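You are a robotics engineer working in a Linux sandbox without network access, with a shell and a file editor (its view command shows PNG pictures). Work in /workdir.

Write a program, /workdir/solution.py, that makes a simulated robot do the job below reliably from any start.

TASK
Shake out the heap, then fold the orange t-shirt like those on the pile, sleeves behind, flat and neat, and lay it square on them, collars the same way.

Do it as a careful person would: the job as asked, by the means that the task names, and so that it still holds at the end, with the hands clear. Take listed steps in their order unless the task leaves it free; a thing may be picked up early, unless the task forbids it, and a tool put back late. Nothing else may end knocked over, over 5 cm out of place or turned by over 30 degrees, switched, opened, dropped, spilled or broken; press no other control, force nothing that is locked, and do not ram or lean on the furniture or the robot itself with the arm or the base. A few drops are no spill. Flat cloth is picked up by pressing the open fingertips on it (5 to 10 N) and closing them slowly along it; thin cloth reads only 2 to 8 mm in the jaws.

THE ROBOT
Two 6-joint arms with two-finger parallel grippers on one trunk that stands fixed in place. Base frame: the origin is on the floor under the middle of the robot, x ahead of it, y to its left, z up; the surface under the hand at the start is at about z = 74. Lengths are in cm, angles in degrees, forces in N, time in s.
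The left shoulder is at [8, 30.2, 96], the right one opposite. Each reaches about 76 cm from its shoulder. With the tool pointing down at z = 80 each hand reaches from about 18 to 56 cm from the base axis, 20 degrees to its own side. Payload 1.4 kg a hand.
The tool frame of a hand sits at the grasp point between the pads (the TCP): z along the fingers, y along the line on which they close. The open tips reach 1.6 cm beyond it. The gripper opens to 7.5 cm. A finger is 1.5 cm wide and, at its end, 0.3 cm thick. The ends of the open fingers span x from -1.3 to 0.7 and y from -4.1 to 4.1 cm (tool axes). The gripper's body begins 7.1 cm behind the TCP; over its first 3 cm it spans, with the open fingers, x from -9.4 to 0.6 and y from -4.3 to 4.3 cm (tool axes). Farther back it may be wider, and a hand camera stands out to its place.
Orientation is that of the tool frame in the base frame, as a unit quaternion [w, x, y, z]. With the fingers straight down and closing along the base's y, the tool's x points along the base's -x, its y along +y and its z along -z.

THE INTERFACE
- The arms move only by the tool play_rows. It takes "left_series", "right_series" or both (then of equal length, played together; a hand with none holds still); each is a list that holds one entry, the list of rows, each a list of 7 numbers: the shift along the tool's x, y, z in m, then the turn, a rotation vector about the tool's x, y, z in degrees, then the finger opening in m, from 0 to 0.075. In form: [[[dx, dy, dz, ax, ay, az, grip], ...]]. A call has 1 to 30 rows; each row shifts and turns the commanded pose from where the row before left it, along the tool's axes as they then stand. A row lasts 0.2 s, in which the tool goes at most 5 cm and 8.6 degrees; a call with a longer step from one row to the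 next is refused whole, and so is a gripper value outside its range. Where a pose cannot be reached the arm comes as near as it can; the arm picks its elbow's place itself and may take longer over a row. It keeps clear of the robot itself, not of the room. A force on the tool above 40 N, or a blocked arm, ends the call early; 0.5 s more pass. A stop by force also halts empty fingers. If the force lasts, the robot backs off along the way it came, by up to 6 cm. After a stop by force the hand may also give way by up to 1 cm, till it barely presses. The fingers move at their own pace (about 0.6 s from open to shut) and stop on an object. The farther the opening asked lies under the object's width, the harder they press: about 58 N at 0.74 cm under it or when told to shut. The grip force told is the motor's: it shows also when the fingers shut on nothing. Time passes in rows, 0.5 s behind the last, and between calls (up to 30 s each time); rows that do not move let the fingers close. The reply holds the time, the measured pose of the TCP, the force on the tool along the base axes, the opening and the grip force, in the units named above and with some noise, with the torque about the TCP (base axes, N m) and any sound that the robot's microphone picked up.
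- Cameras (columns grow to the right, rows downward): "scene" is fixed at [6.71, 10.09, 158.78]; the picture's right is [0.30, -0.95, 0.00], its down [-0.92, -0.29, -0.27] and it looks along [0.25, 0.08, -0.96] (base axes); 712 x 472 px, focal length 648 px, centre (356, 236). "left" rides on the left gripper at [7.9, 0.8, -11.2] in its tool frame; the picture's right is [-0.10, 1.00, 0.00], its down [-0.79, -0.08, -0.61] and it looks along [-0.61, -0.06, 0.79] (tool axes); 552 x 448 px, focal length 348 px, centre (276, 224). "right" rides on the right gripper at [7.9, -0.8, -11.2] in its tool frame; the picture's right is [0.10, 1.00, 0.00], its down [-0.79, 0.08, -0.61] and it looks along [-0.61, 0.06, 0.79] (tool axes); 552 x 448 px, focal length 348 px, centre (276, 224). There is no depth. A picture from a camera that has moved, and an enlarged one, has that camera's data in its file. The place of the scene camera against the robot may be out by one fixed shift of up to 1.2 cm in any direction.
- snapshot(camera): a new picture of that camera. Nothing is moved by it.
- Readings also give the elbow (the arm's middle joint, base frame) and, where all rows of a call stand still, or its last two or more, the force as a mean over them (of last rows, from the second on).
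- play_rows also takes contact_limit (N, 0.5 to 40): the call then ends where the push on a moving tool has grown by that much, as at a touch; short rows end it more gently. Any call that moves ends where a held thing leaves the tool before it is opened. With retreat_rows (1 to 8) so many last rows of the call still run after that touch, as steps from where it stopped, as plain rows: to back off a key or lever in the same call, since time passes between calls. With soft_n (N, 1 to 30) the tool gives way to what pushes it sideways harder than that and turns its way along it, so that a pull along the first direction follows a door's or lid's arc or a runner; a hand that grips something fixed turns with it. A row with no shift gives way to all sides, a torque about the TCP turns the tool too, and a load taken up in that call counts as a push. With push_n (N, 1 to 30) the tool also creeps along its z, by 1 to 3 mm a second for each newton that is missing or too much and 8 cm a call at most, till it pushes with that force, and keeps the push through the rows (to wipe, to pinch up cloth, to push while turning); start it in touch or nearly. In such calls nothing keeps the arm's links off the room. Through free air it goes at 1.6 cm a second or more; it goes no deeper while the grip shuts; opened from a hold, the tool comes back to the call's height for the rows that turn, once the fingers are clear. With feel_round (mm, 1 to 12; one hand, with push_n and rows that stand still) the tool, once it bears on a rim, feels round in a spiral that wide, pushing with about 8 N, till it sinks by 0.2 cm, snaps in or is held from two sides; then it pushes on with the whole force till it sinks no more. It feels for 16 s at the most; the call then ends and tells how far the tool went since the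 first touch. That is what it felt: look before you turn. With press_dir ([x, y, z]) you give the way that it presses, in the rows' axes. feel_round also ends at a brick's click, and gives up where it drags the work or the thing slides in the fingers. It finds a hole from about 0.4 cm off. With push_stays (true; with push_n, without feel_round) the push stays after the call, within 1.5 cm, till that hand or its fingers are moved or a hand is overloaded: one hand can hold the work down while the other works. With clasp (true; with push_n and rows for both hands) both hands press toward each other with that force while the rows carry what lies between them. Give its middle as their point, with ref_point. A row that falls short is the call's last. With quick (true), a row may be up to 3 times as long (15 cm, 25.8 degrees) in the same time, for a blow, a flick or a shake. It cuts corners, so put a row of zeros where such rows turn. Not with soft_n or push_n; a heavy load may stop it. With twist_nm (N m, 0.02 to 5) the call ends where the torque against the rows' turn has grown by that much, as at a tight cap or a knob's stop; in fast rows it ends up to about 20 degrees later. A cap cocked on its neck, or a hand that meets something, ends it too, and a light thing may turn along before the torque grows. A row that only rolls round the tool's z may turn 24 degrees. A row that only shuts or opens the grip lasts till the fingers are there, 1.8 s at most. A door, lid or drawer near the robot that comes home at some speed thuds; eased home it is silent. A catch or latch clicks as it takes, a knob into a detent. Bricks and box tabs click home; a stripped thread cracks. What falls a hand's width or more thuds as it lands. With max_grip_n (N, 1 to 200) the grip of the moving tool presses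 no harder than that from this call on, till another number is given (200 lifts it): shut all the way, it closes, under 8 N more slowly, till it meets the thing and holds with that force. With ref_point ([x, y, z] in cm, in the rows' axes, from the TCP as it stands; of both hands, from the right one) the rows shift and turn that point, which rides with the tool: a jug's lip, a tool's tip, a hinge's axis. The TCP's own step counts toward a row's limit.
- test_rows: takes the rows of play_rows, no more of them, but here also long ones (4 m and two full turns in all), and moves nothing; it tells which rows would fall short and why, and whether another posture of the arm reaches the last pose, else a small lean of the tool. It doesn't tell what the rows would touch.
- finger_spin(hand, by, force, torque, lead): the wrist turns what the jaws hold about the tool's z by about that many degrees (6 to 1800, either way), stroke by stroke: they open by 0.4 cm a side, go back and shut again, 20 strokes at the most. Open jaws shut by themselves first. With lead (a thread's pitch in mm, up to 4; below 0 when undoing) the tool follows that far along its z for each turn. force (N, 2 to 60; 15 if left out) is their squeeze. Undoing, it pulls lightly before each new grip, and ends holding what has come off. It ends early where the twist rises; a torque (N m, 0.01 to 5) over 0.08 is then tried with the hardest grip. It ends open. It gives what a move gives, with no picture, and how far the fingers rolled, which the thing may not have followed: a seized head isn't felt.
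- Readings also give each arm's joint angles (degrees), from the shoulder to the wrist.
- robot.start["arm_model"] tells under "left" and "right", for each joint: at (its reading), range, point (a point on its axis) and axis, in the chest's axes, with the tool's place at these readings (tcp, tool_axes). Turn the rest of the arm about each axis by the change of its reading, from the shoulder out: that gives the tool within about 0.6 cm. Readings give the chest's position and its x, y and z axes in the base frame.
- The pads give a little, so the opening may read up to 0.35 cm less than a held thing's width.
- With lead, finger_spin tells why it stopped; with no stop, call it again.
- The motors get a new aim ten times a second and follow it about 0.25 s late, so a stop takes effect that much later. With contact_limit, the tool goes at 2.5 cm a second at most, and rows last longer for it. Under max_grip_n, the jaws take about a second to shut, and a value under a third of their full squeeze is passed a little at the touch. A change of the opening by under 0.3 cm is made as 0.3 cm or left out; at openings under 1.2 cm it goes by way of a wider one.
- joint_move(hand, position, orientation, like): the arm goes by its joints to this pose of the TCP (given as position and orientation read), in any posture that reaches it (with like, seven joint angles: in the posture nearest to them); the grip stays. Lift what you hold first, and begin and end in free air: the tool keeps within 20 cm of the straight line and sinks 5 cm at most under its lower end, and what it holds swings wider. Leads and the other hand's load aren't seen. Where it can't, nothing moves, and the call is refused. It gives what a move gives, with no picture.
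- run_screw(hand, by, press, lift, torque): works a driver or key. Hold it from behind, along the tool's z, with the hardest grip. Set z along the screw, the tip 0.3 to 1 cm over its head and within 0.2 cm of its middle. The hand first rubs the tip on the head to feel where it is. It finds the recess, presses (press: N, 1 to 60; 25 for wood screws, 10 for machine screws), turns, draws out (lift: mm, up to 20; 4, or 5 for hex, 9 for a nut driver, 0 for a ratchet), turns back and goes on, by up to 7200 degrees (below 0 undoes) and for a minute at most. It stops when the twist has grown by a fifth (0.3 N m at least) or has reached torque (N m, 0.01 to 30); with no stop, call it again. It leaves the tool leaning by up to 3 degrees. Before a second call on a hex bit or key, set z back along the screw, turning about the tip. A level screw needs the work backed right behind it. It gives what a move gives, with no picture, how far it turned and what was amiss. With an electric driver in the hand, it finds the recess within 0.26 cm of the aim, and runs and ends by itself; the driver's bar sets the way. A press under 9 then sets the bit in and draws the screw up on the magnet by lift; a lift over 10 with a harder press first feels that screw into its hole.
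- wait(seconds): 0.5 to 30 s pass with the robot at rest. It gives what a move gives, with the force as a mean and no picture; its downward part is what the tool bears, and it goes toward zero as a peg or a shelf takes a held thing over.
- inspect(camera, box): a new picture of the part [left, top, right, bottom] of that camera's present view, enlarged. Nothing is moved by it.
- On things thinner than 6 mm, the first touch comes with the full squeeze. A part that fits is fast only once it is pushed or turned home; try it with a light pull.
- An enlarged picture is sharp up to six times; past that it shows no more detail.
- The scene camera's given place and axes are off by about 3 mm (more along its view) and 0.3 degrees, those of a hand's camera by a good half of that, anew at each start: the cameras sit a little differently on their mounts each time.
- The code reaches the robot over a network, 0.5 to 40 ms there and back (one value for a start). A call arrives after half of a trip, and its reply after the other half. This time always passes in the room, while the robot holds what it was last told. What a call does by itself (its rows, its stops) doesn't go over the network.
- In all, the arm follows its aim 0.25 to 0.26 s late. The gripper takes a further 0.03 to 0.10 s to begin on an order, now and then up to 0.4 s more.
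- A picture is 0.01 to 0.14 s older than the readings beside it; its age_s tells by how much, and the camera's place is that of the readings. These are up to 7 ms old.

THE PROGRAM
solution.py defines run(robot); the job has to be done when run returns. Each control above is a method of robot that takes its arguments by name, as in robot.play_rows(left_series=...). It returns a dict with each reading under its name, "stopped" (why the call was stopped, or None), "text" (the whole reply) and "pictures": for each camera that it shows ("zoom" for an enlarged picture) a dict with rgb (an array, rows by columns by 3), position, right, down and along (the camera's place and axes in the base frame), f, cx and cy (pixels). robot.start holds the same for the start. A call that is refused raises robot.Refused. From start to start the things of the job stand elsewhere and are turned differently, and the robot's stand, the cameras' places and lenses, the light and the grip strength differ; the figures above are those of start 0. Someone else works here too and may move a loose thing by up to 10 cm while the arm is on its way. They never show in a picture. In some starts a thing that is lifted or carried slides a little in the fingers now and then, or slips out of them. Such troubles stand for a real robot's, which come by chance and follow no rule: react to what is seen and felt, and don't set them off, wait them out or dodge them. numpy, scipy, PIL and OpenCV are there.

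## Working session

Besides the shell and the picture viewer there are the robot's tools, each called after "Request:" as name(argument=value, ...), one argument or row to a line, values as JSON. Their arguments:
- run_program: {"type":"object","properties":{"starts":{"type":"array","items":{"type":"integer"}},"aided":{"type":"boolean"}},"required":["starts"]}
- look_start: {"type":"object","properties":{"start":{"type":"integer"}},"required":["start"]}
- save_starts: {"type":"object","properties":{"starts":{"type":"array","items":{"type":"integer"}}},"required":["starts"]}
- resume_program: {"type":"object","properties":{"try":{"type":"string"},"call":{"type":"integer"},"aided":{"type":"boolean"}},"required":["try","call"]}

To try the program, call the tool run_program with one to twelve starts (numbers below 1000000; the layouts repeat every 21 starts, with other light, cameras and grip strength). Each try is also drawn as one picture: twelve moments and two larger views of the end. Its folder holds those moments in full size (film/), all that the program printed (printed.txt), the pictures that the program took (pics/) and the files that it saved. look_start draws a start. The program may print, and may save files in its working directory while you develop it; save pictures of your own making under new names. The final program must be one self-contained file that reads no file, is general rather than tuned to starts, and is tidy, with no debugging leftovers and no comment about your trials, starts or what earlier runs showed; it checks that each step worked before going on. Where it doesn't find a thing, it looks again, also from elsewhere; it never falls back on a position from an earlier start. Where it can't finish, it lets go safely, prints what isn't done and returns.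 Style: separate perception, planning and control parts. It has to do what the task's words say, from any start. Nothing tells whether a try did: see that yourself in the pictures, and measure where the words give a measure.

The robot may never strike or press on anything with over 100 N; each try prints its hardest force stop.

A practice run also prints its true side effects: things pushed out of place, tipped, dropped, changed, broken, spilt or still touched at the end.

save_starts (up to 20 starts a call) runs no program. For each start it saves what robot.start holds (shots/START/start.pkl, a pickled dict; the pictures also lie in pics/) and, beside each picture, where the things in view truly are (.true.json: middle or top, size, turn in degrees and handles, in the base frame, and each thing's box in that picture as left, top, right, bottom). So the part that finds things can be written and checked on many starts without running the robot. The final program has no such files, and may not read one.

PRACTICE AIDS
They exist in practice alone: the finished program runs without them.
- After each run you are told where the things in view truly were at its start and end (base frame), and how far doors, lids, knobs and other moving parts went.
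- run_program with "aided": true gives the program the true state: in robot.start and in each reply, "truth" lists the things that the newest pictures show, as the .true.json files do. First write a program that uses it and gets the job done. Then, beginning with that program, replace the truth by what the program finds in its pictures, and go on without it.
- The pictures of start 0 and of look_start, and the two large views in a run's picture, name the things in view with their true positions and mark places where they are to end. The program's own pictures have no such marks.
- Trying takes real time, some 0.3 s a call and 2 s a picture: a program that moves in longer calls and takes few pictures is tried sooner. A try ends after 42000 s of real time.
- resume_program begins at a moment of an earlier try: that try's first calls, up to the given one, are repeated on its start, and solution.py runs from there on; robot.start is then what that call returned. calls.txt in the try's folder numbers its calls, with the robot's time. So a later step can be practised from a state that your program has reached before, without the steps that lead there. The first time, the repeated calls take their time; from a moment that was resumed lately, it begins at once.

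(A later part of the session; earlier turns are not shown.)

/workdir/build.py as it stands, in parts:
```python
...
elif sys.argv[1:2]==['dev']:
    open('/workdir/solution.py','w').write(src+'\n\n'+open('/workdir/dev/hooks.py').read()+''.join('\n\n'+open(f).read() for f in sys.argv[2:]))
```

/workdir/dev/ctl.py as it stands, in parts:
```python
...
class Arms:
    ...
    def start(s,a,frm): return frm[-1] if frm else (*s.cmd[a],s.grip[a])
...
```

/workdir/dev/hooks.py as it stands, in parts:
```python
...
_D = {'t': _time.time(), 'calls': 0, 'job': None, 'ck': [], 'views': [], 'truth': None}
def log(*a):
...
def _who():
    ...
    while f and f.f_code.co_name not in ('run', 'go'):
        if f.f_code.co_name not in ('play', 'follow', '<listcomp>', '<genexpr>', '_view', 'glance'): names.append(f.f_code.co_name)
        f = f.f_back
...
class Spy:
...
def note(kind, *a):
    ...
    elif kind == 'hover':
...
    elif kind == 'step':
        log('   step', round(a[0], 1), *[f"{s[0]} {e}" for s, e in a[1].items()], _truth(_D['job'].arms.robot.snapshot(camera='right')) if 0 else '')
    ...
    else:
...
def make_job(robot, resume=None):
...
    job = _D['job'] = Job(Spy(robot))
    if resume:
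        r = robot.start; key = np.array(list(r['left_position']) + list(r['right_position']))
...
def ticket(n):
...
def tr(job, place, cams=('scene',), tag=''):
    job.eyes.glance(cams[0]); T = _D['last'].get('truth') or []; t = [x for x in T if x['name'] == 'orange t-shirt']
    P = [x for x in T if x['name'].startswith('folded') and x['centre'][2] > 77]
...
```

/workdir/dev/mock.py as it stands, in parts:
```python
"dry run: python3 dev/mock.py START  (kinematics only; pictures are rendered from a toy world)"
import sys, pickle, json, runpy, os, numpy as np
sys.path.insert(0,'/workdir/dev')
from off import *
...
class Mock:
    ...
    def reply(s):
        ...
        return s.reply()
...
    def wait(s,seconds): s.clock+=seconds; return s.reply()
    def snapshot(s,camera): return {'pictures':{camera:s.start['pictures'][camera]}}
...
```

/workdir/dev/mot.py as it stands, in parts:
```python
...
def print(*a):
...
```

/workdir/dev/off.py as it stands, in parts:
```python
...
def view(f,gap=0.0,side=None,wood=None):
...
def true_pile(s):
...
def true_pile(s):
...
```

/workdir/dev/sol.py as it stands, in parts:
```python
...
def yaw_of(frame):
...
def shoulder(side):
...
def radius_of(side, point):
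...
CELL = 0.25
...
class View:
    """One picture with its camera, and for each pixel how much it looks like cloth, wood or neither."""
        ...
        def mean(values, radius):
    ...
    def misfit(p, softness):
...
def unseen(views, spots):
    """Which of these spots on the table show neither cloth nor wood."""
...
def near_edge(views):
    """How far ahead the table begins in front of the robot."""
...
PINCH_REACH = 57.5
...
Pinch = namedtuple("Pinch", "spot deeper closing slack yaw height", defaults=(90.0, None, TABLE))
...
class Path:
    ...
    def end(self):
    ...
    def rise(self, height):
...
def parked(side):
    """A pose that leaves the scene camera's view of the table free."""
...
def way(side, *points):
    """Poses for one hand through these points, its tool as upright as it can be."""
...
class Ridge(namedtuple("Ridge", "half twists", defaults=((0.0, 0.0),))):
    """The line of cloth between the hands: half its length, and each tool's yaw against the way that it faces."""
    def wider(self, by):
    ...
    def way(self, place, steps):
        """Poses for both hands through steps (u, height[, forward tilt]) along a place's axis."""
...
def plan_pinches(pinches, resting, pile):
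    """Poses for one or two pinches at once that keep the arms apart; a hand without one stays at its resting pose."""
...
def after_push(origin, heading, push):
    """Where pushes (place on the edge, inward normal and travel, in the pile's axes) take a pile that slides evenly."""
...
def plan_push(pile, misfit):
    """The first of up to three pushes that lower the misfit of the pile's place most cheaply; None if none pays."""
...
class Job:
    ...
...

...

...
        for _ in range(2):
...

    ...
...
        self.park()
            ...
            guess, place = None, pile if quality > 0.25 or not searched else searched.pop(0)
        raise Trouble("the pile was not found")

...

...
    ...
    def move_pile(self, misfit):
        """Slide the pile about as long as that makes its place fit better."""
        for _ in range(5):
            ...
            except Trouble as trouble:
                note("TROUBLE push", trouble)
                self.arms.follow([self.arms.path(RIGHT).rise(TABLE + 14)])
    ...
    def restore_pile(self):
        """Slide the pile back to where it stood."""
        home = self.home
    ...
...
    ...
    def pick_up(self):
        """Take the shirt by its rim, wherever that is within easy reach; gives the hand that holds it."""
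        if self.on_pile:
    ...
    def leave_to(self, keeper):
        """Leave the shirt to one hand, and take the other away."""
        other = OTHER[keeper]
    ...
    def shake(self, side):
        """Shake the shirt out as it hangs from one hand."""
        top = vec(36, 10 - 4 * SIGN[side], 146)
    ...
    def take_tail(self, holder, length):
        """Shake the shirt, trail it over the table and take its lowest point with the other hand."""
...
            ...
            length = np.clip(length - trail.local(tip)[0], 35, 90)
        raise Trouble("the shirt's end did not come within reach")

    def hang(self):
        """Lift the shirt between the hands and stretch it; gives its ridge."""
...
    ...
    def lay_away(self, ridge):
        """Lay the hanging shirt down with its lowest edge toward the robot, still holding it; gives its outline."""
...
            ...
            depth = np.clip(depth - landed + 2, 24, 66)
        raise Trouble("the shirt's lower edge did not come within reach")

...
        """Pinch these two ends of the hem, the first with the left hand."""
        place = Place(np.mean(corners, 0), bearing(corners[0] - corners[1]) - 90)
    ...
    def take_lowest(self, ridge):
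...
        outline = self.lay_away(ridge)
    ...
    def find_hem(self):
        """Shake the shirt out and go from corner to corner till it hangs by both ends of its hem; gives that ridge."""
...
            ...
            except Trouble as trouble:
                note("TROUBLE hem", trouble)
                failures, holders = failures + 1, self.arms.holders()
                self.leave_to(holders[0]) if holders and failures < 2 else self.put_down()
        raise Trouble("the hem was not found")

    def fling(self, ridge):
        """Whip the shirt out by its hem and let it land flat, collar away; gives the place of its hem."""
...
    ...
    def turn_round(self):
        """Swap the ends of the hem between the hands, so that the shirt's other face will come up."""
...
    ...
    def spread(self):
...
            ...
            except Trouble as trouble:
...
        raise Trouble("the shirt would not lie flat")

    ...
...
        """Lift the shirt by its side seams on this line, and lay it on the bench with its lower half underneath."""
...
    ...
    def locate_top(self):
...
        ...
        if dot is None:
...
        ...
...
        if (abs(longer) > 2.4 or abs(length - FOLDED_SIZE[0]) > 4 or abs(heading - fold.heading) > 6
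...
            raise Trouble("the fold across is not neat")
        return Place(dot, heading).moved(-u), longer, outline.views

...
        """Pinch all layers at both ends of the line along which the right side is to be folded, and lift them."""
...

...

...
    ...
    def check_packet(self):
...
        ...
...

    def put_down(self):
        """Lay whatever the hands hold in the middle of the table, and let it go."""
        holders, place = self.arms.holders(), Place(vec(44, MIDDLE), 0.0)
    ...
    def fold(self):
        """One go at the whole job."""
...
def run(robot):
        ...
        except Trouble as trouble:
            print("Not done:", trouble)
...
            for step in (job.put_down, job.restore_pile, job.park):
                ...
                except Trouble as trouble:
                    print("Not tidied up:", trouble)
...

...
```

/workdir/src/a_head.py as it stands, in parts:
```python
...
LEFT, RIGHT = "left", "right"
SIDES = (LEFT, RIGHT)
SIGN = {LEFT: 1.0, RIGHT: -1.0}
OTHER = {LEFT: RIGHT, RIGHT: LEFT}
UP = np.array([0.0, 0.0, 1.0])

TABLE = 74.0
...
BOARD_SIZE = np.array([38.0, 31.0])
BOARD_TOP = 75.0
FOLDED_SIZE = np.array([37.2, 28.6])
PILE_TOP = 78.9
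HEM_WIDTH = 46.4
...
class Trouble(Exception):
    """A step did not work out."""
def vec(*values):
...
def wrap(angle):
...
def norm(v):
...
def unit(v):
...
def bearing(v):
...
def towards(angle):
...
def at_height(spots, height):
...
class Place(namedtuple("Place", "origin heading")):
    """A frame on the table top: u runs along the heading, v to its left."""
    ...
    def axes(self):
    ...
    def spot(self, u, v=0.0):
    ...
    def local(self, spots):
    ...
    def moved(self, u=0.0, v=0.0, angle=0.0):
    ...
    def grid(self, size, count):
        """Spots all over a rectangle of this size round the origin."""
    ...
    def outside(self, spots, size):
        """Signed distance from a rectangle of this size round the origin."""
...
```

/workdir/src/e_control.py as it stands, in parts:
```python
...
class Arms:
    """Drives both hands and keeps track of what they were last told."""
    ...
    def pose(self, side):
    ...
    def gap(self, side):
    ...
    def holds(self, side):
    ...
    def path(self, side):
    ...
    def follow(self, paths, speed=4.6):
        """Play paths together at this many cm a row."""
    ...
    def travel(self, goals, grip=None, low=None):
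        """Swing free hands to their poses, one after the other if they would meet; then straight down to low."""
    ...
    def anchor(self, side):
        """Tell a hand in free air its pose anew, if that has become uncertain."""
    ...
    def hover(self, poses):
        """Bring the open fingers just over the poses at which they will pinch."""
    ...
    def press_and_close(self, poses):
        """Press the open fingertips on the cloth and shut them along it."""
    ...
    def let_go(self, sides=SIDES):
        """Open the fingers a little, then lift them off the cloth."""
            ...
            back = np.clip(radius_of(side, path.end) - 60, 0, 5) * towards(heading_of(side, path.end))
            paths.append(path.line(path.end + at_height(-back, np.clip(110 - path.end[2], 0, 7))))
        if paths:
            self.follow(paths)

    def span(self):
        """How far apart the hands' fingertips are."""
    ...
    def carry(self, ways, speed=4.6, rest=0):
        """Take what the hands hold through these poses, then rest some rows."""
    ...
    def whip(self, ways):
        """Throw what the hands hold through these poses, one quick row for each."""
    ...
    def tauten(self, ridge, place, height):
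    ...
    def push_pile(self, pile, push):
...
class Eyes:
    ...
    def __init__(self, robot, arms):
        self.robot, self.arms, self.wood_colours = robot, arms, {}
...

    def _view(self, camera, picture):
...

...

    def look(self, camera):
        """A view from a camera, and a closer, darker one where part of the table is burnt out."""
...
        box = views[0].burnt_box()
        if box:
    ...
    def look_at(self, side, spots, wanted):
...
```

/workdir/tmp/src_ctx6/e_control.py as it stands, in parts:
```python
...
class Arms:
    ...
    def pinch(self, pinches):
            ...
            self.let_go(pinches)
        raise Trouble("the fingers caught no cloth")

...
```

```bash
cd /workdir && cat > src/f_task.py <<'E'
# ------------------------------------------------------------------ the job

MIDDLE = 16.0  # the y along which the shirt is spread out
BENCH = Place(vec(37, 33), -38.0)  # where it lies between its two folds
DOT_TO_FOLD = 15.2
DOT_ON_PILE = vec(-2.6, 0.0)
PACKET_TOP = PILE_TOP + 2.6
SIDE_LINE = {LEFT: 1.8, RIGHT: 28.6}  # how far from the cross fold each hand holds the side fold
# Ways of the hands, as (distance along the lay, height[, forward tilt]).
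WHIP = [(45.5, 143.5), (34.5, 144.5), (30.5, 149.5), (42.5, 146.5), (53.5, 137.5), (66.5, 135.5), (61.5, 145), (62.5, 143),
        (62.5, 128.5), (57, 117), (48.5, 106), (40, 96)]
CROSS_LAY = [(32, 108), (26, 103.5), (2, 81, 15), (-1, 77.3, 25)]
SIDE_LAY = [(-2.5, 126.5), (18, 107.5), (14, 104), (-11.3, 86, 20), (-14.3, 82.2, 30)]


class Job:
    def __init__(self, robot):
        self.arms = Arms(robot)
        self.eyes = Eyes(robot, self.arms)
        self.pile = self.home = self.edge = None
        self.on_pile, self.top_dot = False, DOT_ON_PILE

    # ---- looking and pinching

    def park(self, sides=SIDES):
        goals = {side: parked(side) for side in sides if norm(self.arms.command[side][0] - parked(side)[0]) > 1}
        if goals:
            self.arms.travel(goals, 0.045)
        for side in sides:
            self.arms.anchor(side)

    def doubts(self, outline, place, size):
        """The parts of an outline's rim, on a rectangle of the table, beyond which the cloth may go on unseen."""
        rim = outline.rim[~outline.by_table]
        rim = rim[(place.outside(rim, size) < 0) & (rim[:, 0] > self.edge + 2.5) & (rim[:, 1] < TABLE_LEFT)
                  & (self.pile.outside(rim, BOARD_SIZE) > 5)]
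        return rim if len(rim) * CELL > 3 else rim[:0]

    def survey(self, place, size, sides=SIDES, height=TABLE + 0.6):
        """The shirt's outline; these free hands look at what the fixed camera misses of it on a rectangle."""
        self.park(sides)
        views, spots = self.eyes.look("scene"), place.grid(size, 10)
        spots = spots[(spots[:, 0] > self.edge + 1) & (spots[:, 1] < TABLE_LEFT)]
        for side in sides:
            try:
                outline = Outline(views, self.pile, height)
                if not len(self.doubts(outline, place, size)):
                    return outline
            except Trouble:
                pass
            closer = self.eyes.look_at(side, spots, unseen(views, spots))
            error = hand_error(closer[0], views, place.origin, 34)
            note("aligned", side, *error)
            views = views + [view.moved(*error) for view in closer]
        return Outline(views, self.pile, height)

    def pinch(self, pinches, views):
        """Pinch places found in these views, each hand steered by its own camera; a miss is tried again, deeper inside."""
        for _ in range(2):
            pinches = {side: pinch._replace(spot=np.maximum(pinch.spot, (self.edge + 1.5, -np.inf))) for side, pinch in pinches.items()}
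            poses, steered = plan_pinches(pinches, self.arms.command, self.pile), {}
            self.arms.hover(poses)
            for side, pinch in pinches.items():
                _, shift = hand_error(self.eyes.glance(side), views, pinch.spot, 13)
                note("hover", side, pinch, shift)
                steered[side] = pinch._replace(spot=pinch.spot - shift * min(1, 2.5 / (norm(shift) + 1e-6)), yaw=yaw_of(poses[side][1]))
            self.arms.press_and_close(plan_pinches(steered, self.arms.command, self.pile))
            pinches = {side: pinch._replace(spot=pinch.spot + pinch.deeper) for side, pinch in pinches.items() if not self.arms.holds(side)}
            if not pinches:
                return
            self.arms.let_go(pinches)
        raise Trouble("the fingers caught no cloth")

    # ---- the pile

    def fit_pile(self, guess):
        """Look over the pile, and again from elsewhere as long as it isn't seen well; gives its place and the views."""
        self.park()
        views = self.eyes.look("scene")
        self.edge = self.edge or near_edge(views)
        searched = [Place(shoulder(RIGHT)[:2] + 40 * towards(heading), 0.0) for heading in (-5, -55, 40)]
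        place = guess or searched.pop(0)
        for _ in range(5):
            spots = place.grid(FOLDED_SIZE + 4, 7)
            views += self.eyes.look_at(RIGHT, spots, unseen(views, spots))
            pile, quality = find_pile(views, guess)
            note("pile", pile, quality)
            if quality > 0.5:
                return pile, views
            guess, place = None, pile if quality > 0.25 or not searched else searched.pop(0)
        raise Trouble("the pile was not found")

    def find_top_dot(self, pile, views):
        """The disc on the pile's top shirt: as the fixed camera shows it, else as seen from just above."""
        near, height = pile.spot(*DOT_ON_PILE), PACKET_TOP if self.on_pile else PILE_TOP
        dot = find_dot([view for view in views if view.hand is None], near, height)
        return find_dot(self.eyes.look_down(RIGHT, at_height(near, height)), near, height) if dot is None else dot

    def locate_pile(self, guess):
        """Find the pile's heading by its rim and its exact place by the disc on top."""
        self.pile, views = self.fit_pile(guess)
        dot = self.find_top_dot(self.pile, views)
        note("top dot", None if dot is None else self.pile.local(dot))
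        if dot is not None and norm(self.pile.local(dot) - self.top_dot) < 4.5:
            self.pile = Place(dot, self.pile.heading).moved(*-self.top_dot)

    def move_pile(self, misfit):
        """Slide the pile about as long as that makes its place fit better."""
        for _ in range(5):
            push = plan_push(self.pile, misfit)
            if push is None:
                break
            expected = Place(*after_push(self.pile.origin, self.pile.heading, push))
            note("push", push, expected, misfit(*expected))
            try:
                self.arms.push_pile(self.pile, push)
            except Trouble as trouble:
                note("TROUBLE push", trouble)
                self.arms.follow([self.arms.path(RIGHT).rise(TABLE + 14)])
                expected = self.pile
            self.locate_pile(expected)

    def restore_pile(self):
        """Slide the pile back to where it stood."""
        home = self.home
        if home is not None:
            self.locate_pile(self.pile)
            self.move_pile(lambda origin, heading: (norm(origin - home.origin) / 1.5) ** 2 + (wrap(heading - home.heading) / 3.5) ** 2)
            self.home = None if norm(self.pile.origin - home.origin) < 3 else home

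    # ---- shaking out

    def take_tips(self, outline, tips):
        """Pinch the cloth just inside a point of its rim, with each hand named."""
        inward = {side: outline.inward(tip) for side, tip in tips.items()}
        self.pinch({side: Pinch(tip + 2.2 * inward[side], 1.8 * inward[side], bearing(inward[side])) for side, tip in tips.items()},
                   outline.views)

    def pick_up(self):
        """Take the shirt by its rim, wherever that is within easy reach; gives the hand that holds it."""
        if self.on_pile:
            self.park()
            self.on_pile, self.top_dot = False, DOT_ON_PILE
            self.pinch({RIGHT: Pinch(self.pile.spot(-11), 4 * self.pile.axes[0], self.pile.heading + 90, height=PILE_TOP)},
                       self.eyes.look("scene"))
            self.arms.carry(way(RIGHT, self.arms.command[RIGHT][0] + 35 * UP))
            return RIGHT
        self.park()
        try:
            outline = Outline(self.eyes.look("scene"), self.pile, TABLE + 1.5)
        except Trouble:
            outline = self.survey(Place(vec(48, MIDDLE), 0.0), (50, 64), height=TABLE + 1.5)
        costs = {side: np.maximum(radius_of(side, outline.rim) - 48, 0) + 2 * np.maximum(self.edge + 11 - outline.rim[:, 0], 0)
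                 + 3 * np.maximum(8 - self.pile.outside(outline.rim, BOARD_SIZE), 0) + 0.1 * norm(outline.rim - vec(38, 0))
                 + 5 * ~outline.by_table + 3 * (side == LEFT) for side in SIDES}
        side = min(SIDES, key=lambda side: costs[side].min())
        self.take_tips(outline, {side: outline.rim[costs[side].argmin()]})
        return side

    def leave_to(self, keeper):
        """Leave the shirt to one hand, and take the other away."""
        other = OTHER[keeper]
        if self.arms.holds(other):
            self.arms.carry({**way(keeper, vec(36, 10 + 8 * SIGN[keeper], 112)), **way(other, vec(38, 10 + 22 * SIGN[other], 104))}, speed=6)
        self.arms.let_go([other])
        self.park([other])

    def shake(self, side):
        """Shake the shirt out as it hangs from one hand."""
        top = vec(36, 10 - 4 * SIGN[side], 146)
        self.arms.carry(way(side, self.arms.command[side][0] + 15 * UP, top), speed=8)
        self.arms.whip(way(side, top - 9 * UP, top, top - 9 * UP, top, top))

    def take_tail(self, holder, length):
        """Shake the shirt, trail it over the table and take its lowest point with the other hand."""
        taker, trail = OTHER[holder], Place(vec(max(35, self.edge + 13), 8), 78 * SIGN[holder])
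        self.shake(holder)
        for _ in range(3):
            reach = min(40, length - 18)
            self.arms.carry(way(holder, at_height(trail.spot(-12), min(146, TABLE + length + 12)),
                                at_height(trail.spot(reach), TABLE + max(15, length - reach - 6))), speed=6)
            outline = self.survey(trail.moved(-12), (30, 26), [taker])
            tip = outline.tip(-trail.axes[0])
            note("tail", tip)
            if radius_of(taker, tip) < PINCH_REACH - 2 and self.pile.outside(tip, BOARD_SIZE) > 4:
                return self.take_tips(outline, {taker: tip})
            length = np.clip(length - trail.local(tip)[0], 35, 90)
        raise Trouble("the shirt's end did not come within reach")

    def hang(self):
        """Lift the shirt between the hands and stretch it; gives its ridge."""
        place, ridge = Place(vec(32, MIDDLE), 0.0), Ridge(np.clip(self.arms.span() - 3, 32, 58) / 2)
        self.arms.carry(ridge.way(place, [(3, 112), (0, 138)]), speed=6)
        return self.arms.tauten(ridge, place, 138)

    def lay_away(self, ridge):
        """Lay the hanging shirt down with its lowest edge toward the robot, still holding it; gives its outline."""
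        place, ridge = Place(vec(max(31, self.edge + 9), MIDDLE), 0.0), ridge.wider(-0.8)
        far, depth = 69 - place.origin[0], np.interp(2 * ridge.half, (45, 60, 70, 75), (66, 58, 51, 46))
        for allowed in (13, 21):
            self.arms.carry(ridge.way(place, [(-1, min(146, TABLE + depth + 9))]), rest=3)
            self.arms.carry(ridge.way(place, [(1, TABLE + depth), (far - 3, TABLE + max(10, depth - 0.9 * (far - 4))), (far, 84)]))
            try:
                outline = Outline(self.eyes.look("scene"), self.pile)
                landed = place.local(outline.tip(vec(-1, 0)))[0]
            except Trouble:
                landed = 28
            note("landed", landed)
            if -7 < landed < allowed:
                return outline
            depth = np.clip(depth - landed + 2, 24, 66)
        raise Trouble("the shirt's lower edge did not come within reach")

    def take_hem(self, outline, corners):
        """Pinch these two ends of the hem, the first with the left hand."""
        place = Place(np.mean(corners, 0), bearing(corners[0] - corners[1]) - 90)
        self.pinch({side: Pinch(corner + vec(2.0, -1.5 * SIGN[side]) @ place.axes, vec(1.4, -1.4 * SIGN[side]) @ place.axes,
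                                place.heading + 90, 40, place.heading) for side, corner in zip(SIDES, corners)}, outline.views)

    def take_lowest(self, ridge):
        """Move the nearer hand on to the corner that hangs lowest, or both to the hem if that does; gives those hands."""
        outline = self.lay_away(ridge)
        tip = outline.tip(vec(-1, 0))
        band = Place(vec(tip[0], MIDDLE), 0.0), (22, 64)
        doubts = self.doubts(outline, *band)
        side = LEFT if tip[1] > MIDDLE or radius_of(RIGHT, tip) > PINCH_REACH - 2 else RIGHT
        if len(doubts):
            side = LEFT if doubts[:, 1].mean() > outline.spots[outline.spots[:, 0] < tip[0] + 11, 1].mean() else RIGHT
            note("doubts", len(doubts), doubts.mean(0), side)
            self.arms.let_go([side])
            outline = self.survey(*band, [side])
        corners = outline.hem()
        takers = SIDES if corners else (side,)
        self.arms.let_go([side for side in takers if self.arms.holds(side)])
        if corners:
            self.take_hem(outline, corners)
        else:
            self.take_tips(outline, {side: outline.tip(vec(-1, 0))})
        return takers

    def find_hem(self):
        """Shake the shirt out and go from corner to corner till it hangs by both ends of its hem; gives that ridge."""
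        failures, grips = 0, [SIDES]
        for _ in range(18):
            holders = self.arms.holders()
            try:
                if not holders:
                    first = self.pick_up()
                    self.take_tail(first, 60)
                    self.leave_to(OTHER[first])
                elif len(holders) == 1:
                    self.take_tail(holders[0], 76)
                    grips = [(OTHER[holders[0]],)]
                elif len(grips) > 5 or grips[1:][-3:] == 3 * grips[-1:]:
                    self.leave_to(grips[-1][0])
                else:
                    ridge = self.hang()
                    if grips[-1] == SIDES and -8.5 < 2 * ridge.half - HEM_WIDTH < 2.5:
                        return ridge
                    if grips[-1] == SIDES or 2 * ridge.half < HEM_WIDTH:
                        self.leave_to(grips[-1][0])
                    else:
                        grips.append(self.take_lowest(ridge))
                failures = 0
            except Trouble as trouble:
                note("TROUBLE hem", trouble)
                failures, holders = failures + 1, self.arms.holders()
                self.leave_to(holders[0]) if holders and failures < 2 else self.put_down()
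        raise Trouble("the hem was not found")

    def fling(self, ridge):
        """Whip the shirt out by its hem and let it land flat, collar away; gives the place of its hem."""
        place, hem = Place(vec(0, MIDDLE), 0.0), max(24, self.edge + 1)
        self.arms.carry(ridge.wider(0.6).way(place, [(57.5, 147)]), rest=3)
        self.arms.whip(ridge.wider(0.6).way(place, WHIP))
        self.arms.carry(ridge.way(place, [(hem + 3, 80), (hem, 77.3)]), speed=3.5)
        self.arms.let_go()
        return place.moved(hem - 1.5)

    def turn_round(self):
        """Swap the ends of the hem between the hands, so that the shirt's other face will come up."""
        ridge, place = Ridge(12), Place(vec(max(39, self.edge + 16), 0), -90.0)
        for half, back, angle, height in ((18, 20, 90, 132), (15, 31, 60, 128), (13, 30, 45, 100)):
            self.arms.carry(Ridge(half).way(place.moved(-back, 0, angle), [(0, height)]), speed=6)
        self.arms.carry(ridge.way(place, [(-10, 82), (0, 77.5)]), speed=4)
        self.arms.let_go()
        outline = self.survey(place, (12, 34))
        self.take_tips(outline, {side: outline.tip(unit(vec(1, -0.5 * sign)) @ place.axes, place.spot(0, -sign * ridge.half))
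                                 for side, sign in SIGN.items()})

    def spread(self):
        """Get the shirt to lie flat and face up; gives the line along which to fold it across, its width and the views."""
        rumpled, face_up = 0, False
        for _ in range(7):
            ridge = self.find_hem()
            place = self.fling(ridge)
            try:
                outline = self.survey(place.moved(26), (52, 54))
                body, width = outline.body(place)
                dot = find_dot(outline.views, body.spot(44), TABLE + 0.4)
                note("spread", body, width, None if dot is None else body.local(dot))
                if width and dot is not None:
                    return body.moved(body.local(dot)[0] - DOT_TO_FOLD), width, outline.views
                rumpled, face_up = 0 if width else rumpled + 1, not width and (face_up or dot is not None)
                self.take_hem(outline, [outline.tip(unit(vec(-1, sign)), place.spot(0, ridge.half * sign)) for sign in SIGN.values()])
                if rumpled > 1:
                    rumpled, face_up = 0, False
                    self.leave_to(LEFT)
                elif not face_up:
                    face_up = True
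                    self.turn_round()
            except Trouble as trouble:
                note("TROUBLE spread", trouble)
                face_up, holders = False, self.arms.holders()
                self.leave_to(holders[0]) if holders else self.put_down()
        raise Trouble("the shirt would not lie flat")

    # ---- folding

    def fold_across(self, line, width, views):
        """Lift the shirt by its side seams on this line, and lay it on the bench with its lower half underneath."""
        self.pinch({side: Pinch(line.spot(0, (width / 2 - 2.2) * sign), -1.3 * sign * line.axes[1], line.heading, 30, line.heading + 80)
                    for side, sign in SIGN.items()}, views)
        ridge = self.arms.ridge(line.heading)
        taut = ridge.wider(2.8 + 0.6 * max(0, HEM_WIDTH - width))
        note("ridge", ridge)
        self.arms.carry(ridge.wider(-1).way(line, [(0, 84), (2, 104)]))
        self.arms.carry(ridge.wider(-1).way(BENCH, [(26, 116)]))
        self.arms.carry(taut.way(BENCH, [(33, 112)]), speed=2.5, rest=2)
        self.arms.carry(taut.way(BENCH, CROSS_LAY), speed=3.5)
        self.arms.let_go()

    def locate_top(self):
        """The frame of the top half on the bench, from the middle of the fold toward the collar, if it lies well; and the views."""
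        outline = self.survey(BENCH.moved(14, -4), (44, 44))
        fold, length, right, left = outline.top_half(BENCH)
        dot = find_dot(outline.views, fold.spot(DOT_TO_FOLD), TABLE + 0.8)
        if dot is None:
            raise Trouble("the print does not show on the folded shirt")
        heading = knit_heading(outline.views[0], Place(dot, fold.heading), TABLE + 0.8) or fold.heading
        u, v = fold.local(dot)
        note("half", fold, length, right - v, left - v, heading, u, v)
        if (abs(u - FOLDED_SIZE[0] / 2 - DOT_ON_PILE[0]) > 2.4 or abs(length - FOLDED_SIZE[0]) > 4 or abs(heading - fold.heading) > 6
                or min(v - right, left - v) < FOLDED_SIZE[1] / 2 + 3):
            raise Trouble("the fold across is not neat")
        return Place(dot, heading).moved(-u), u, outline.views

    def take_side_line(self, top, views):
        """Pinch all layers at both ends of the line along which the right side is to be folded, and lift them."""
        side_line = -FOLDED_SIZE[1] / 2
        self.pinch({side: Pinch(top.spot(SIDE_LINE[side], side_line), sign * top.axes[0], top.heading + 90, 20, top.heading)
                    for side, sign in SIGN.items()}, views)
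        line = top.moved(np.mean([*SIDE_LINE.values()]), side_line, 90)
        ridge = self.arms.ridge(line.heading)
        note("ridge", ridge)
        self.arms.carry(ridge.wider(-0.5).way(line, [(0, 84), (4, 100), (6, 124)]), speed=3.5)
        return ridge

    def lay_error(self, fold):
        """How far the laid shirt is off the place that its cross fold should have, if the fixed camera shows its print."""
        views, wanted = self.eyes.look("scene"), self.pile.spot(*self.top_dot)
        dot = find_dot(views, wanted, PACKET_TOP)
        if dot is None:
            return np.zeros(3)
        heading = knit_heading(views[0], Place(dot, self.pile.heading), PACKET_TOP) or self.pile.heading
        return vec(*self.pile.local(dot) - self.top_dot, heading - self.pile.heading)

    def lay_on_pile(self, top, dot_height, views):
        """Lay the shirt on the pile, to the left and back, so that both sides end up behind it; lay it anew till it is square."""
        ridge = self.take_side_line(top, views)
        longer = dot_height - FOLDED_SIZE[0] / 2 - DOT_ON_PILE[0]
        aim = self.pile.moved(np.mean([*SIDE_LINE.values()]) - (FOLDED_SIZE[0] + longer) / 2)
        self.arms.carry(ridge.way(aim.moved(angle=90), [(6, 128)]), speed=3.5)
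        self.on_pile, self.top_dot = True, DOT_ON_PILE + (longer / 2, 0)
        for tries_left in (2, 1, 0):
            place = aim.moved(angle=90)
            self.arms.carry(ridge.wider(3.5).way(place, [(-3, 128)]), speed=2.5, rest=3)
            self.arms.carry(ridge.wider(3.5).way(place, SIDE_LAY), speed=2.5)
            error = self.lay_error()
            note("laid", error)
            if not tries_left or (np.abs(error) < (1.1, 1.0, 2.6)).all():
                break
            aim = aim.moved(*-0.9 * np.clip(error, (-4, -4, -9), (4, 4, 9)))
            self.arms.carry(ridge.wider(2).way(place, [(-11.3, 86, 20), (3, 104), (2, 122)]), speed=4)
        self.arms.let_go()

    def check_packet(self):
        """Make sure that the shirt lies square on the pile, print up, with nothing hanging over."""
        pile, views = self.fit_pile(self.pile)
        dot, wanted = self.find_top_dot(self.pile, views), self.top_dot
        self.top_dot = vec(np.inf, 0) if dot is None else self.pile.local(dot)
        note("packet", self.top_dot - wanted, overhang(views, pile), self.pile.local(pile.origin), pile.heading - self.pile.heading)
        if np.abs(self.top_dot - wanted).max() > 2.6 or overhang(views, pile) > 15:
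            raise Trouble("the shirt does not lie square on the pile")

    def put_down(self):
        """Lay whatever the hands hold in the middle of the table, and let it go."""
        holders, place = self.arms.holders(), Place(vec(44, MIDDLE), 0.0)
        try:
            if len(holders) == 1:
                self.leave_to(holders[0])
            if holders:
                self.on_pile, self.top_dot = False, DOT_ON_PILE
                ways = Ridge(13).way(place, [(0, 132), (0, 86)])
                self.arms.carry({side: ways[side] for side in holders})
        finally:
            self.arms.let_go()
            self.park()

    def fold(self):
        """One go at the whole job."""
        if self.pile is None:
            self.pile, _ = self.fit_pile(None)
        self.fold_across(*self.spread())
        self.locate_top()
        self.locate_pile(self.pile)
        self.home = self.home or self.pile
        self.move_pile(lay_strain)
        self.lay_on_pile(*self.locate_top())
        self.check_packet()
        self.restore_pile()
        self.park()


def run(robot):
    job = Job(robot)
    for _ in range(3):
        try:
            return job.fold()
        except Trouble as trouble:
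            print("Not done:", trouble)
            note("TROUBLE job", trouble)
            for step in (job.put_down, job.restore_pile, job.park):
                try:
                    step()
                except Trouble as trouble:
                    print("Not tidied up:", trouble)
                    note("TROUBLE tidy", trouble)
E
python3 - <<'E'
def edit(p,*pairs):
    s=open(p).read()
    for a,b in pairs:
        assert s.count(a)==1,(p,a,s.count(a))
        s=s.replace(a,b)
    open(p,'w').write(s)
import os; os.chdir('/workdir')
edit('src/f_task.py',('''    def lay_error(self, fold):
        """How far the laid shirt is off the place that its cross fold should have, if the fixed camera shows its print."""''','''    def lay_error(self):
        """How far the laid shirt is shifted and turned on the pile, if the fixed camera shows its print."""'''),
('def lay_on_pile(self, top, dot_height, views):','def lay_on_pile(self, top, longer, views):'),
('''        longer = dot_height - FOLDED_SIZE[0] / 2 - DOT_ON_PILE[0]
''',''),
('''        if (abs(u - FOLDED_SIZE[0] / 2 - DOT_ON_PILE[0]) > 2.4 or''','''        longer = u - FOLDED_SIZE[0] / 2 - DOT_ON_PILE[0]
        if (abs(longer) > 2.4 or'''),
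('.moved(-u), u, outline.views','.moved(-u), longer, outline.views'),
('''        """The frame of the top half on the bench, from the middle of the fold toward the collar, if it lies well; and the views."""''',
'''        """If the shirt lies well on the bench: its frame at the middle of the fold, how much too long it is, and the views."""'''))
edit('src/a_head.py',('TABLE = 74.0\n','TABLE = 74.0\nTABLE_LEFT = 50.0  # the table reaches at least this far to the left\n'))
edit('src/e_control.py',('''    def look(self, camera):
        """A view from a camera, and a closer, darker one where part of the table is burnt out."""
        views = [self._view(camera, self.robot.snapshot(camera=camera)["pictures"][camera])]
''','''    def glance(self, camera):
        return self._view(camera, self.robot.snapshot(camera=camera)["pictures"][camera])

    def look(self, camera):
        """A view from a camera, and a closer, darker one where part of the table is burnt out."""
        views = [self.glance(camera)]
'''),
('''        self._view(LEFT, robot.start["pictures"][LEFT])
''','''        self.wood_colours[LEFT] = View(robot.start["pictures"][LEFT], (*arms.pose(LEFT), arms.gap(LEFT))).wood_colour
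'''),
('''            paths.append(path.line(path.end + at_height(-back, np.clip(110 - path.end[2], 0, 7))))
        self.follow(paths)
''','''            paths.append(path.line(path.end + at_height(-back, np.clip(110 - path.end[2], 0, 7))))
        if paths:
            self.follow(paths)
'''))
edit('dev/hooks.py',
('''        log('   hover', *[f"{s[0]} {p.spot} c{p.closing:.0f}" for s, p in a[1].items()])
        if _D.get('hover'):
            _D['job'].eyes.look(*a[1]); _D['views'][-1]['pinches'] = {s: tuple(p) for s, p in a[1].items()}; _pickle.dump(_D['views'], open('views.pkl', 'wb'))
''','''        F = _D['job'].arms.command[a[0]][1]; log('   hover', a[0][0], a[1].spot, f'c{a[1].closing:.0f} yaw {yaw_of(F):.0f} lean {np.degrees(np.arccos(-F[2, 2])):.0f} shift', a[2])
        _D['views'][-1]['pinch'] = (tuple(a[1]), a[2]); _pickle.dump(_D['views'], open('views.pkl', 'wb'))
'''),
("'<genexpr>', '_view')","'<genexpr>', '_view', 'glance')"),
('''    job = _D['job'] = Job(Spy(robot))
''','''    if resume and LEFT not in robot.start['pictures']: robot.start['pictures'][LEFT] = robot.snapshot(camera=LEFT)['pictures'][LEFT]
    job = _D['job'] = Job(Spy(robot))
'''),
("job.eyes.look(*cams); T","job.eyes.glance(cams[0]); T"))
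edit('dev/mock.py',('''    def wait(s''','''    def joint_move(s,hand,position,orientation,like=None): return s.reply()
    def wait(s'''))
E
cat > dev/t_all.py <<'E'
_le = Job.lay_error
def _lay_error(self):
    e = _le(self); tr(self, self.pile, tag='laid'); return e
Job.lay_error = _lay_error
_cp = Job.check_packet
def _check(self):
    self.park(); tr(self, None, tag='free'); _cp(self)
Job.check_packet = _check
_fa = Job.fold_across
def _fold_across(self, *a):
    _D['limit'] += 150; _fa(self, *a)
Job.fold_across = _fold_across
def go(robot):
    job = make_job(robot); _D['limit'] = 290
    if ticket(100) % 2: SIDE_LINE[RIGHT] = 26.0
    log('side line', SIDE_LINE)
    job.fold(); tr(job, None, tag='end')
E
cat > tmp/fake4.py <<'E'
_S={'pile':Place(*true_pile(START)),'spans':[76,58,72,66,44,44,44],'dots':[None,1],'hem':[None,None,1],'err':[vec(1.5,-2,4)]}
find_pile=lambda views,guess=None:(guess or _S['pile'],1.0)
hand_error=lambda *a:(vec(0,0,0),vec(1.2,-.8))
overhang=lambda *a:0
def _taut(self,ridge,place,h):
    r=Ridge(_S['spans'].pop(0)/2); self.carry(r.way(place,[(0,h)])); return r
Arms.tauten=_taut
class Outline:
    def __init__(s,views,pile,height=0):
        a=np.radians(np.arange(0,360,10)); s.rim=s.spots=vec(42,12)+12*np.stack([np.cos(a),np.sin(a)],1); s.by_table=np.ones(36,bool)&(START%2==1); s.views=views
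    def tip(s,d,near=None): return near if near is not None else vec(33,22 if len(_S['spans'])%2 else 8) if d[0]<-.9 else vec(34,0)+10*d*vec(0,1)*(d[1]>0)
    def inward(s,spot): return unit(vec(50,16)-spot) if abs(spot[1])>.1 else vec(0,1)
    def hem(s): return (vec(31,39),vec(32,-6)) if _S['hem'].pop(0) else None
    def body(s,place): return place,46.4
    def top_half(s,place): return place.moved(-2.5),36.5,-23,23
def find_dot(views,near,h):
    if _S['dots'] and _S['dots'].pop(0) is None: return None
    return near+vec(2.7,0)*(h<74.5)
knit_heading=lambda v,near,h: near.heading+(_S['err'].pop()[2] if h>80 and _S['err'] else 0)
E
mkdir -p tmp/tk; python3 build.py dev dev/t_all.py && for s in 1 2 3 7 9 19; do echo == $s; bash dev/dry.sh $s /workdir/tmp/fake4.py; done
```

```text
== 1
CRASH Traceback (most recent call last):
  File "<string>", line 1668, in run
  File "<string>", line 1702, in go
  File "<string>", line 1567, in fold
  File "<string>", line 1448, in spread
  File "<string>", line 1410, in find_hem
  File "<string>", line 1347, in hang
  File "<string>", line 6, in _taut
IndexError: pop from empty list

#114 [carry<hang<find_hem] 0s t=173.8 | l [ 30.4  41.2 136.7
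== 2
CRASH Traceback (most recent call last):
  File "<string>", line 1668, in run
  File "<string>", line 1702, in go
  File "<string>", line 1567, in fold
  File "<string>", line 1448, in spread
  File "<string>", line 1410, in find_hem
  File "<string>", line 1347, in hang
  File "<string>", line 6, in _taut
IndexError: pop from empty list

#140 [carry<hang<find_hem] 0s t=195.0 | l [ 30.4  41.2 136.7
== 3
CRASH Traceback (most recent call last):
  File "<string>", line 1668, in run
  File "<string>", line 1702, in go
  File "<string>", line 1567, in fold
  File "<string>", line 1448, in spread
  File "<string>", line 1410, in find_hem
  File "<string>", line 1347, in hang
  File "<string>", line 6, in _taut
IndexError: pop from empty list

#103 [carry<hang<find_hem] 0s t=173.2 | l [ 30.4  41.2 136.7
== 7
CRASH Traceback (most recent call last):
  File "<string>", line 1668, in run
  File "<string>", line 1702, in go
  File "<string>", line 1567, in fold
  File "<string>", line 1448, in spread
  File "<string>", line 1410, in find_hem
  File "<string>", line 1347, in hang
  File "<string>", line 6, in _taut
IndexError: pop from empty list

#103 [carry<hang<find_hem] 0s t=174.0 | l [ 30.4  41.2 136.7
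== 9
CRASH Traceback (most recent call last):
  File "<string>", line 1668, in run
  File "<string>", line 1702, in go
  File "<string>", line 1567, in fold
  File "<string>", line 1448, in spread
  File "<string>", line 1410, in find_hem
  File "<string>", line 1347, in hang
  File "<string>", line 6, in _taut
IndexError: pop from empty list

#103 [carry<hang<find_hem] 0s t=173.6 | l [ 30.4  41.2 136.7
== 19
CRASH Traceback (most recent call last):
  File "<string>", line 1668, in run
  File "<string>", line 1702, in go
  File "<string>", line 1567, in fold
  File "<string>", line 1448, in spread
  File "<string>", line 1410, in find_hem
  File "<string>", line 1347, in hang
  File "<string>", line 6, in _taut
IndexError: pop from empty list

#114 [carry<hang<find_hem] 0s t=174.0 | l [ 30.4  41.2 136.7
```

```bash
cd /workdir && wc -l src/*.py && cat tmp/fake4.py && cat dev/dry.sh && cat dev/t_all.py
```

```text
  105 src/a_head.py
  149 src/b_kinematics.py
  258 src/c_perception.py
  131 src/c_shirt.py
  285 src/d_planning.py
  213 src/e_control.py
  438 src/f_task.py
 1579 total
_S={'pile':Place(*true_pile(START)),'spans':[76,58,72,66,44,44,44],'dots':[None,1],'hem':[None,None,1],'err':[vec(1.5,-2,4)]}
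find_pile=lambda views,guess=None:(guess or _S['pile'],1.0)
hand_error=lambda *a:(vec(0,0,0),vec(1.2,-.8))
overhang=lambda *a:0
def _taut(self,ridge,place,h):
    r=Ridge(_S['spans'].pop(0)/2); self.carry(r.way(place,[(0,h)])); return r
Arms.tauten=_taut
class Outline:
    def __init__(s,views,pile,height=0):
        a=np.radians(np.arange(0,360,10)); s.rim=s.spots=vec(42,12)+12*np.stack([np.cos(a),np.sin(a)],1); s.by_table=np.ones(36,bool)&(START%2==1); s.views=views
    def tip(s,d,near=None): return near if near is not None else vec(33,22 if len(_S['spans'])%2 else 8) if d[0]<-.9 else vec(34,0)+10*d*vec(0,1)*(d[1]>0)
    def inward(s,spot): return unit(vec(50,16)-spot) if abs(spot[1])>.1 else vec(0,1)
    def hem(s): return (vec(31,39),vec(32,-6)) if _S['hem'].pop(0) else None
    def body(s,place): return place,46.4
    def top_half(s,place): return place.moved(-2.5),36.5,-23,23
def find_dot(views,near,h):
    if _S['dots'] and _S['dots'].pop(0) is None: return None
    return near+vec(2.7,0)*(h<74.5)
knit_heading=lambda v,near,h: near.heading+(_S['err'].pop()[2] if h>80 and _S['err'] else 0)
#!/bin/bash
mkdir -p /workdir/tmp/dry; cd /workdir/tmp/dry; rm -f log.txt; python3 /workdir/dev/mock.py "$@" 2>&1 | tail -8; grep -A12 CRASH log.txt; grep -E "WARN|TROUBLE" log.txt | head -12; grep ' t=' log.txt | tail -1 | cut -c1-60
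_le = Job.lay_error
def _lay_error(self):
    e = _le(self); tr(self, self.pile, tag='laid'); return e
Job.lay_error = _lay_error
_cp = Job.check_packet
def _check(self):
    self.park(); tr(self, None, tag='free'); _cp(self)
Job.check_packet = _check
_fa = Job.fold_across
def _fold_across(self, *a):
    _D['limit'] += 150; _fa(self, *a)
Job.fold_across = _fold_across
def go(robot):
    job = make_job(robot); _D['limit'] = 290
    if ticket(100) % 2: SIDE_LINE[RIGHT] = 26.0
    log('side line', SIDE_LINE)
    job.fold(); tr(job, None, tag='end')
```

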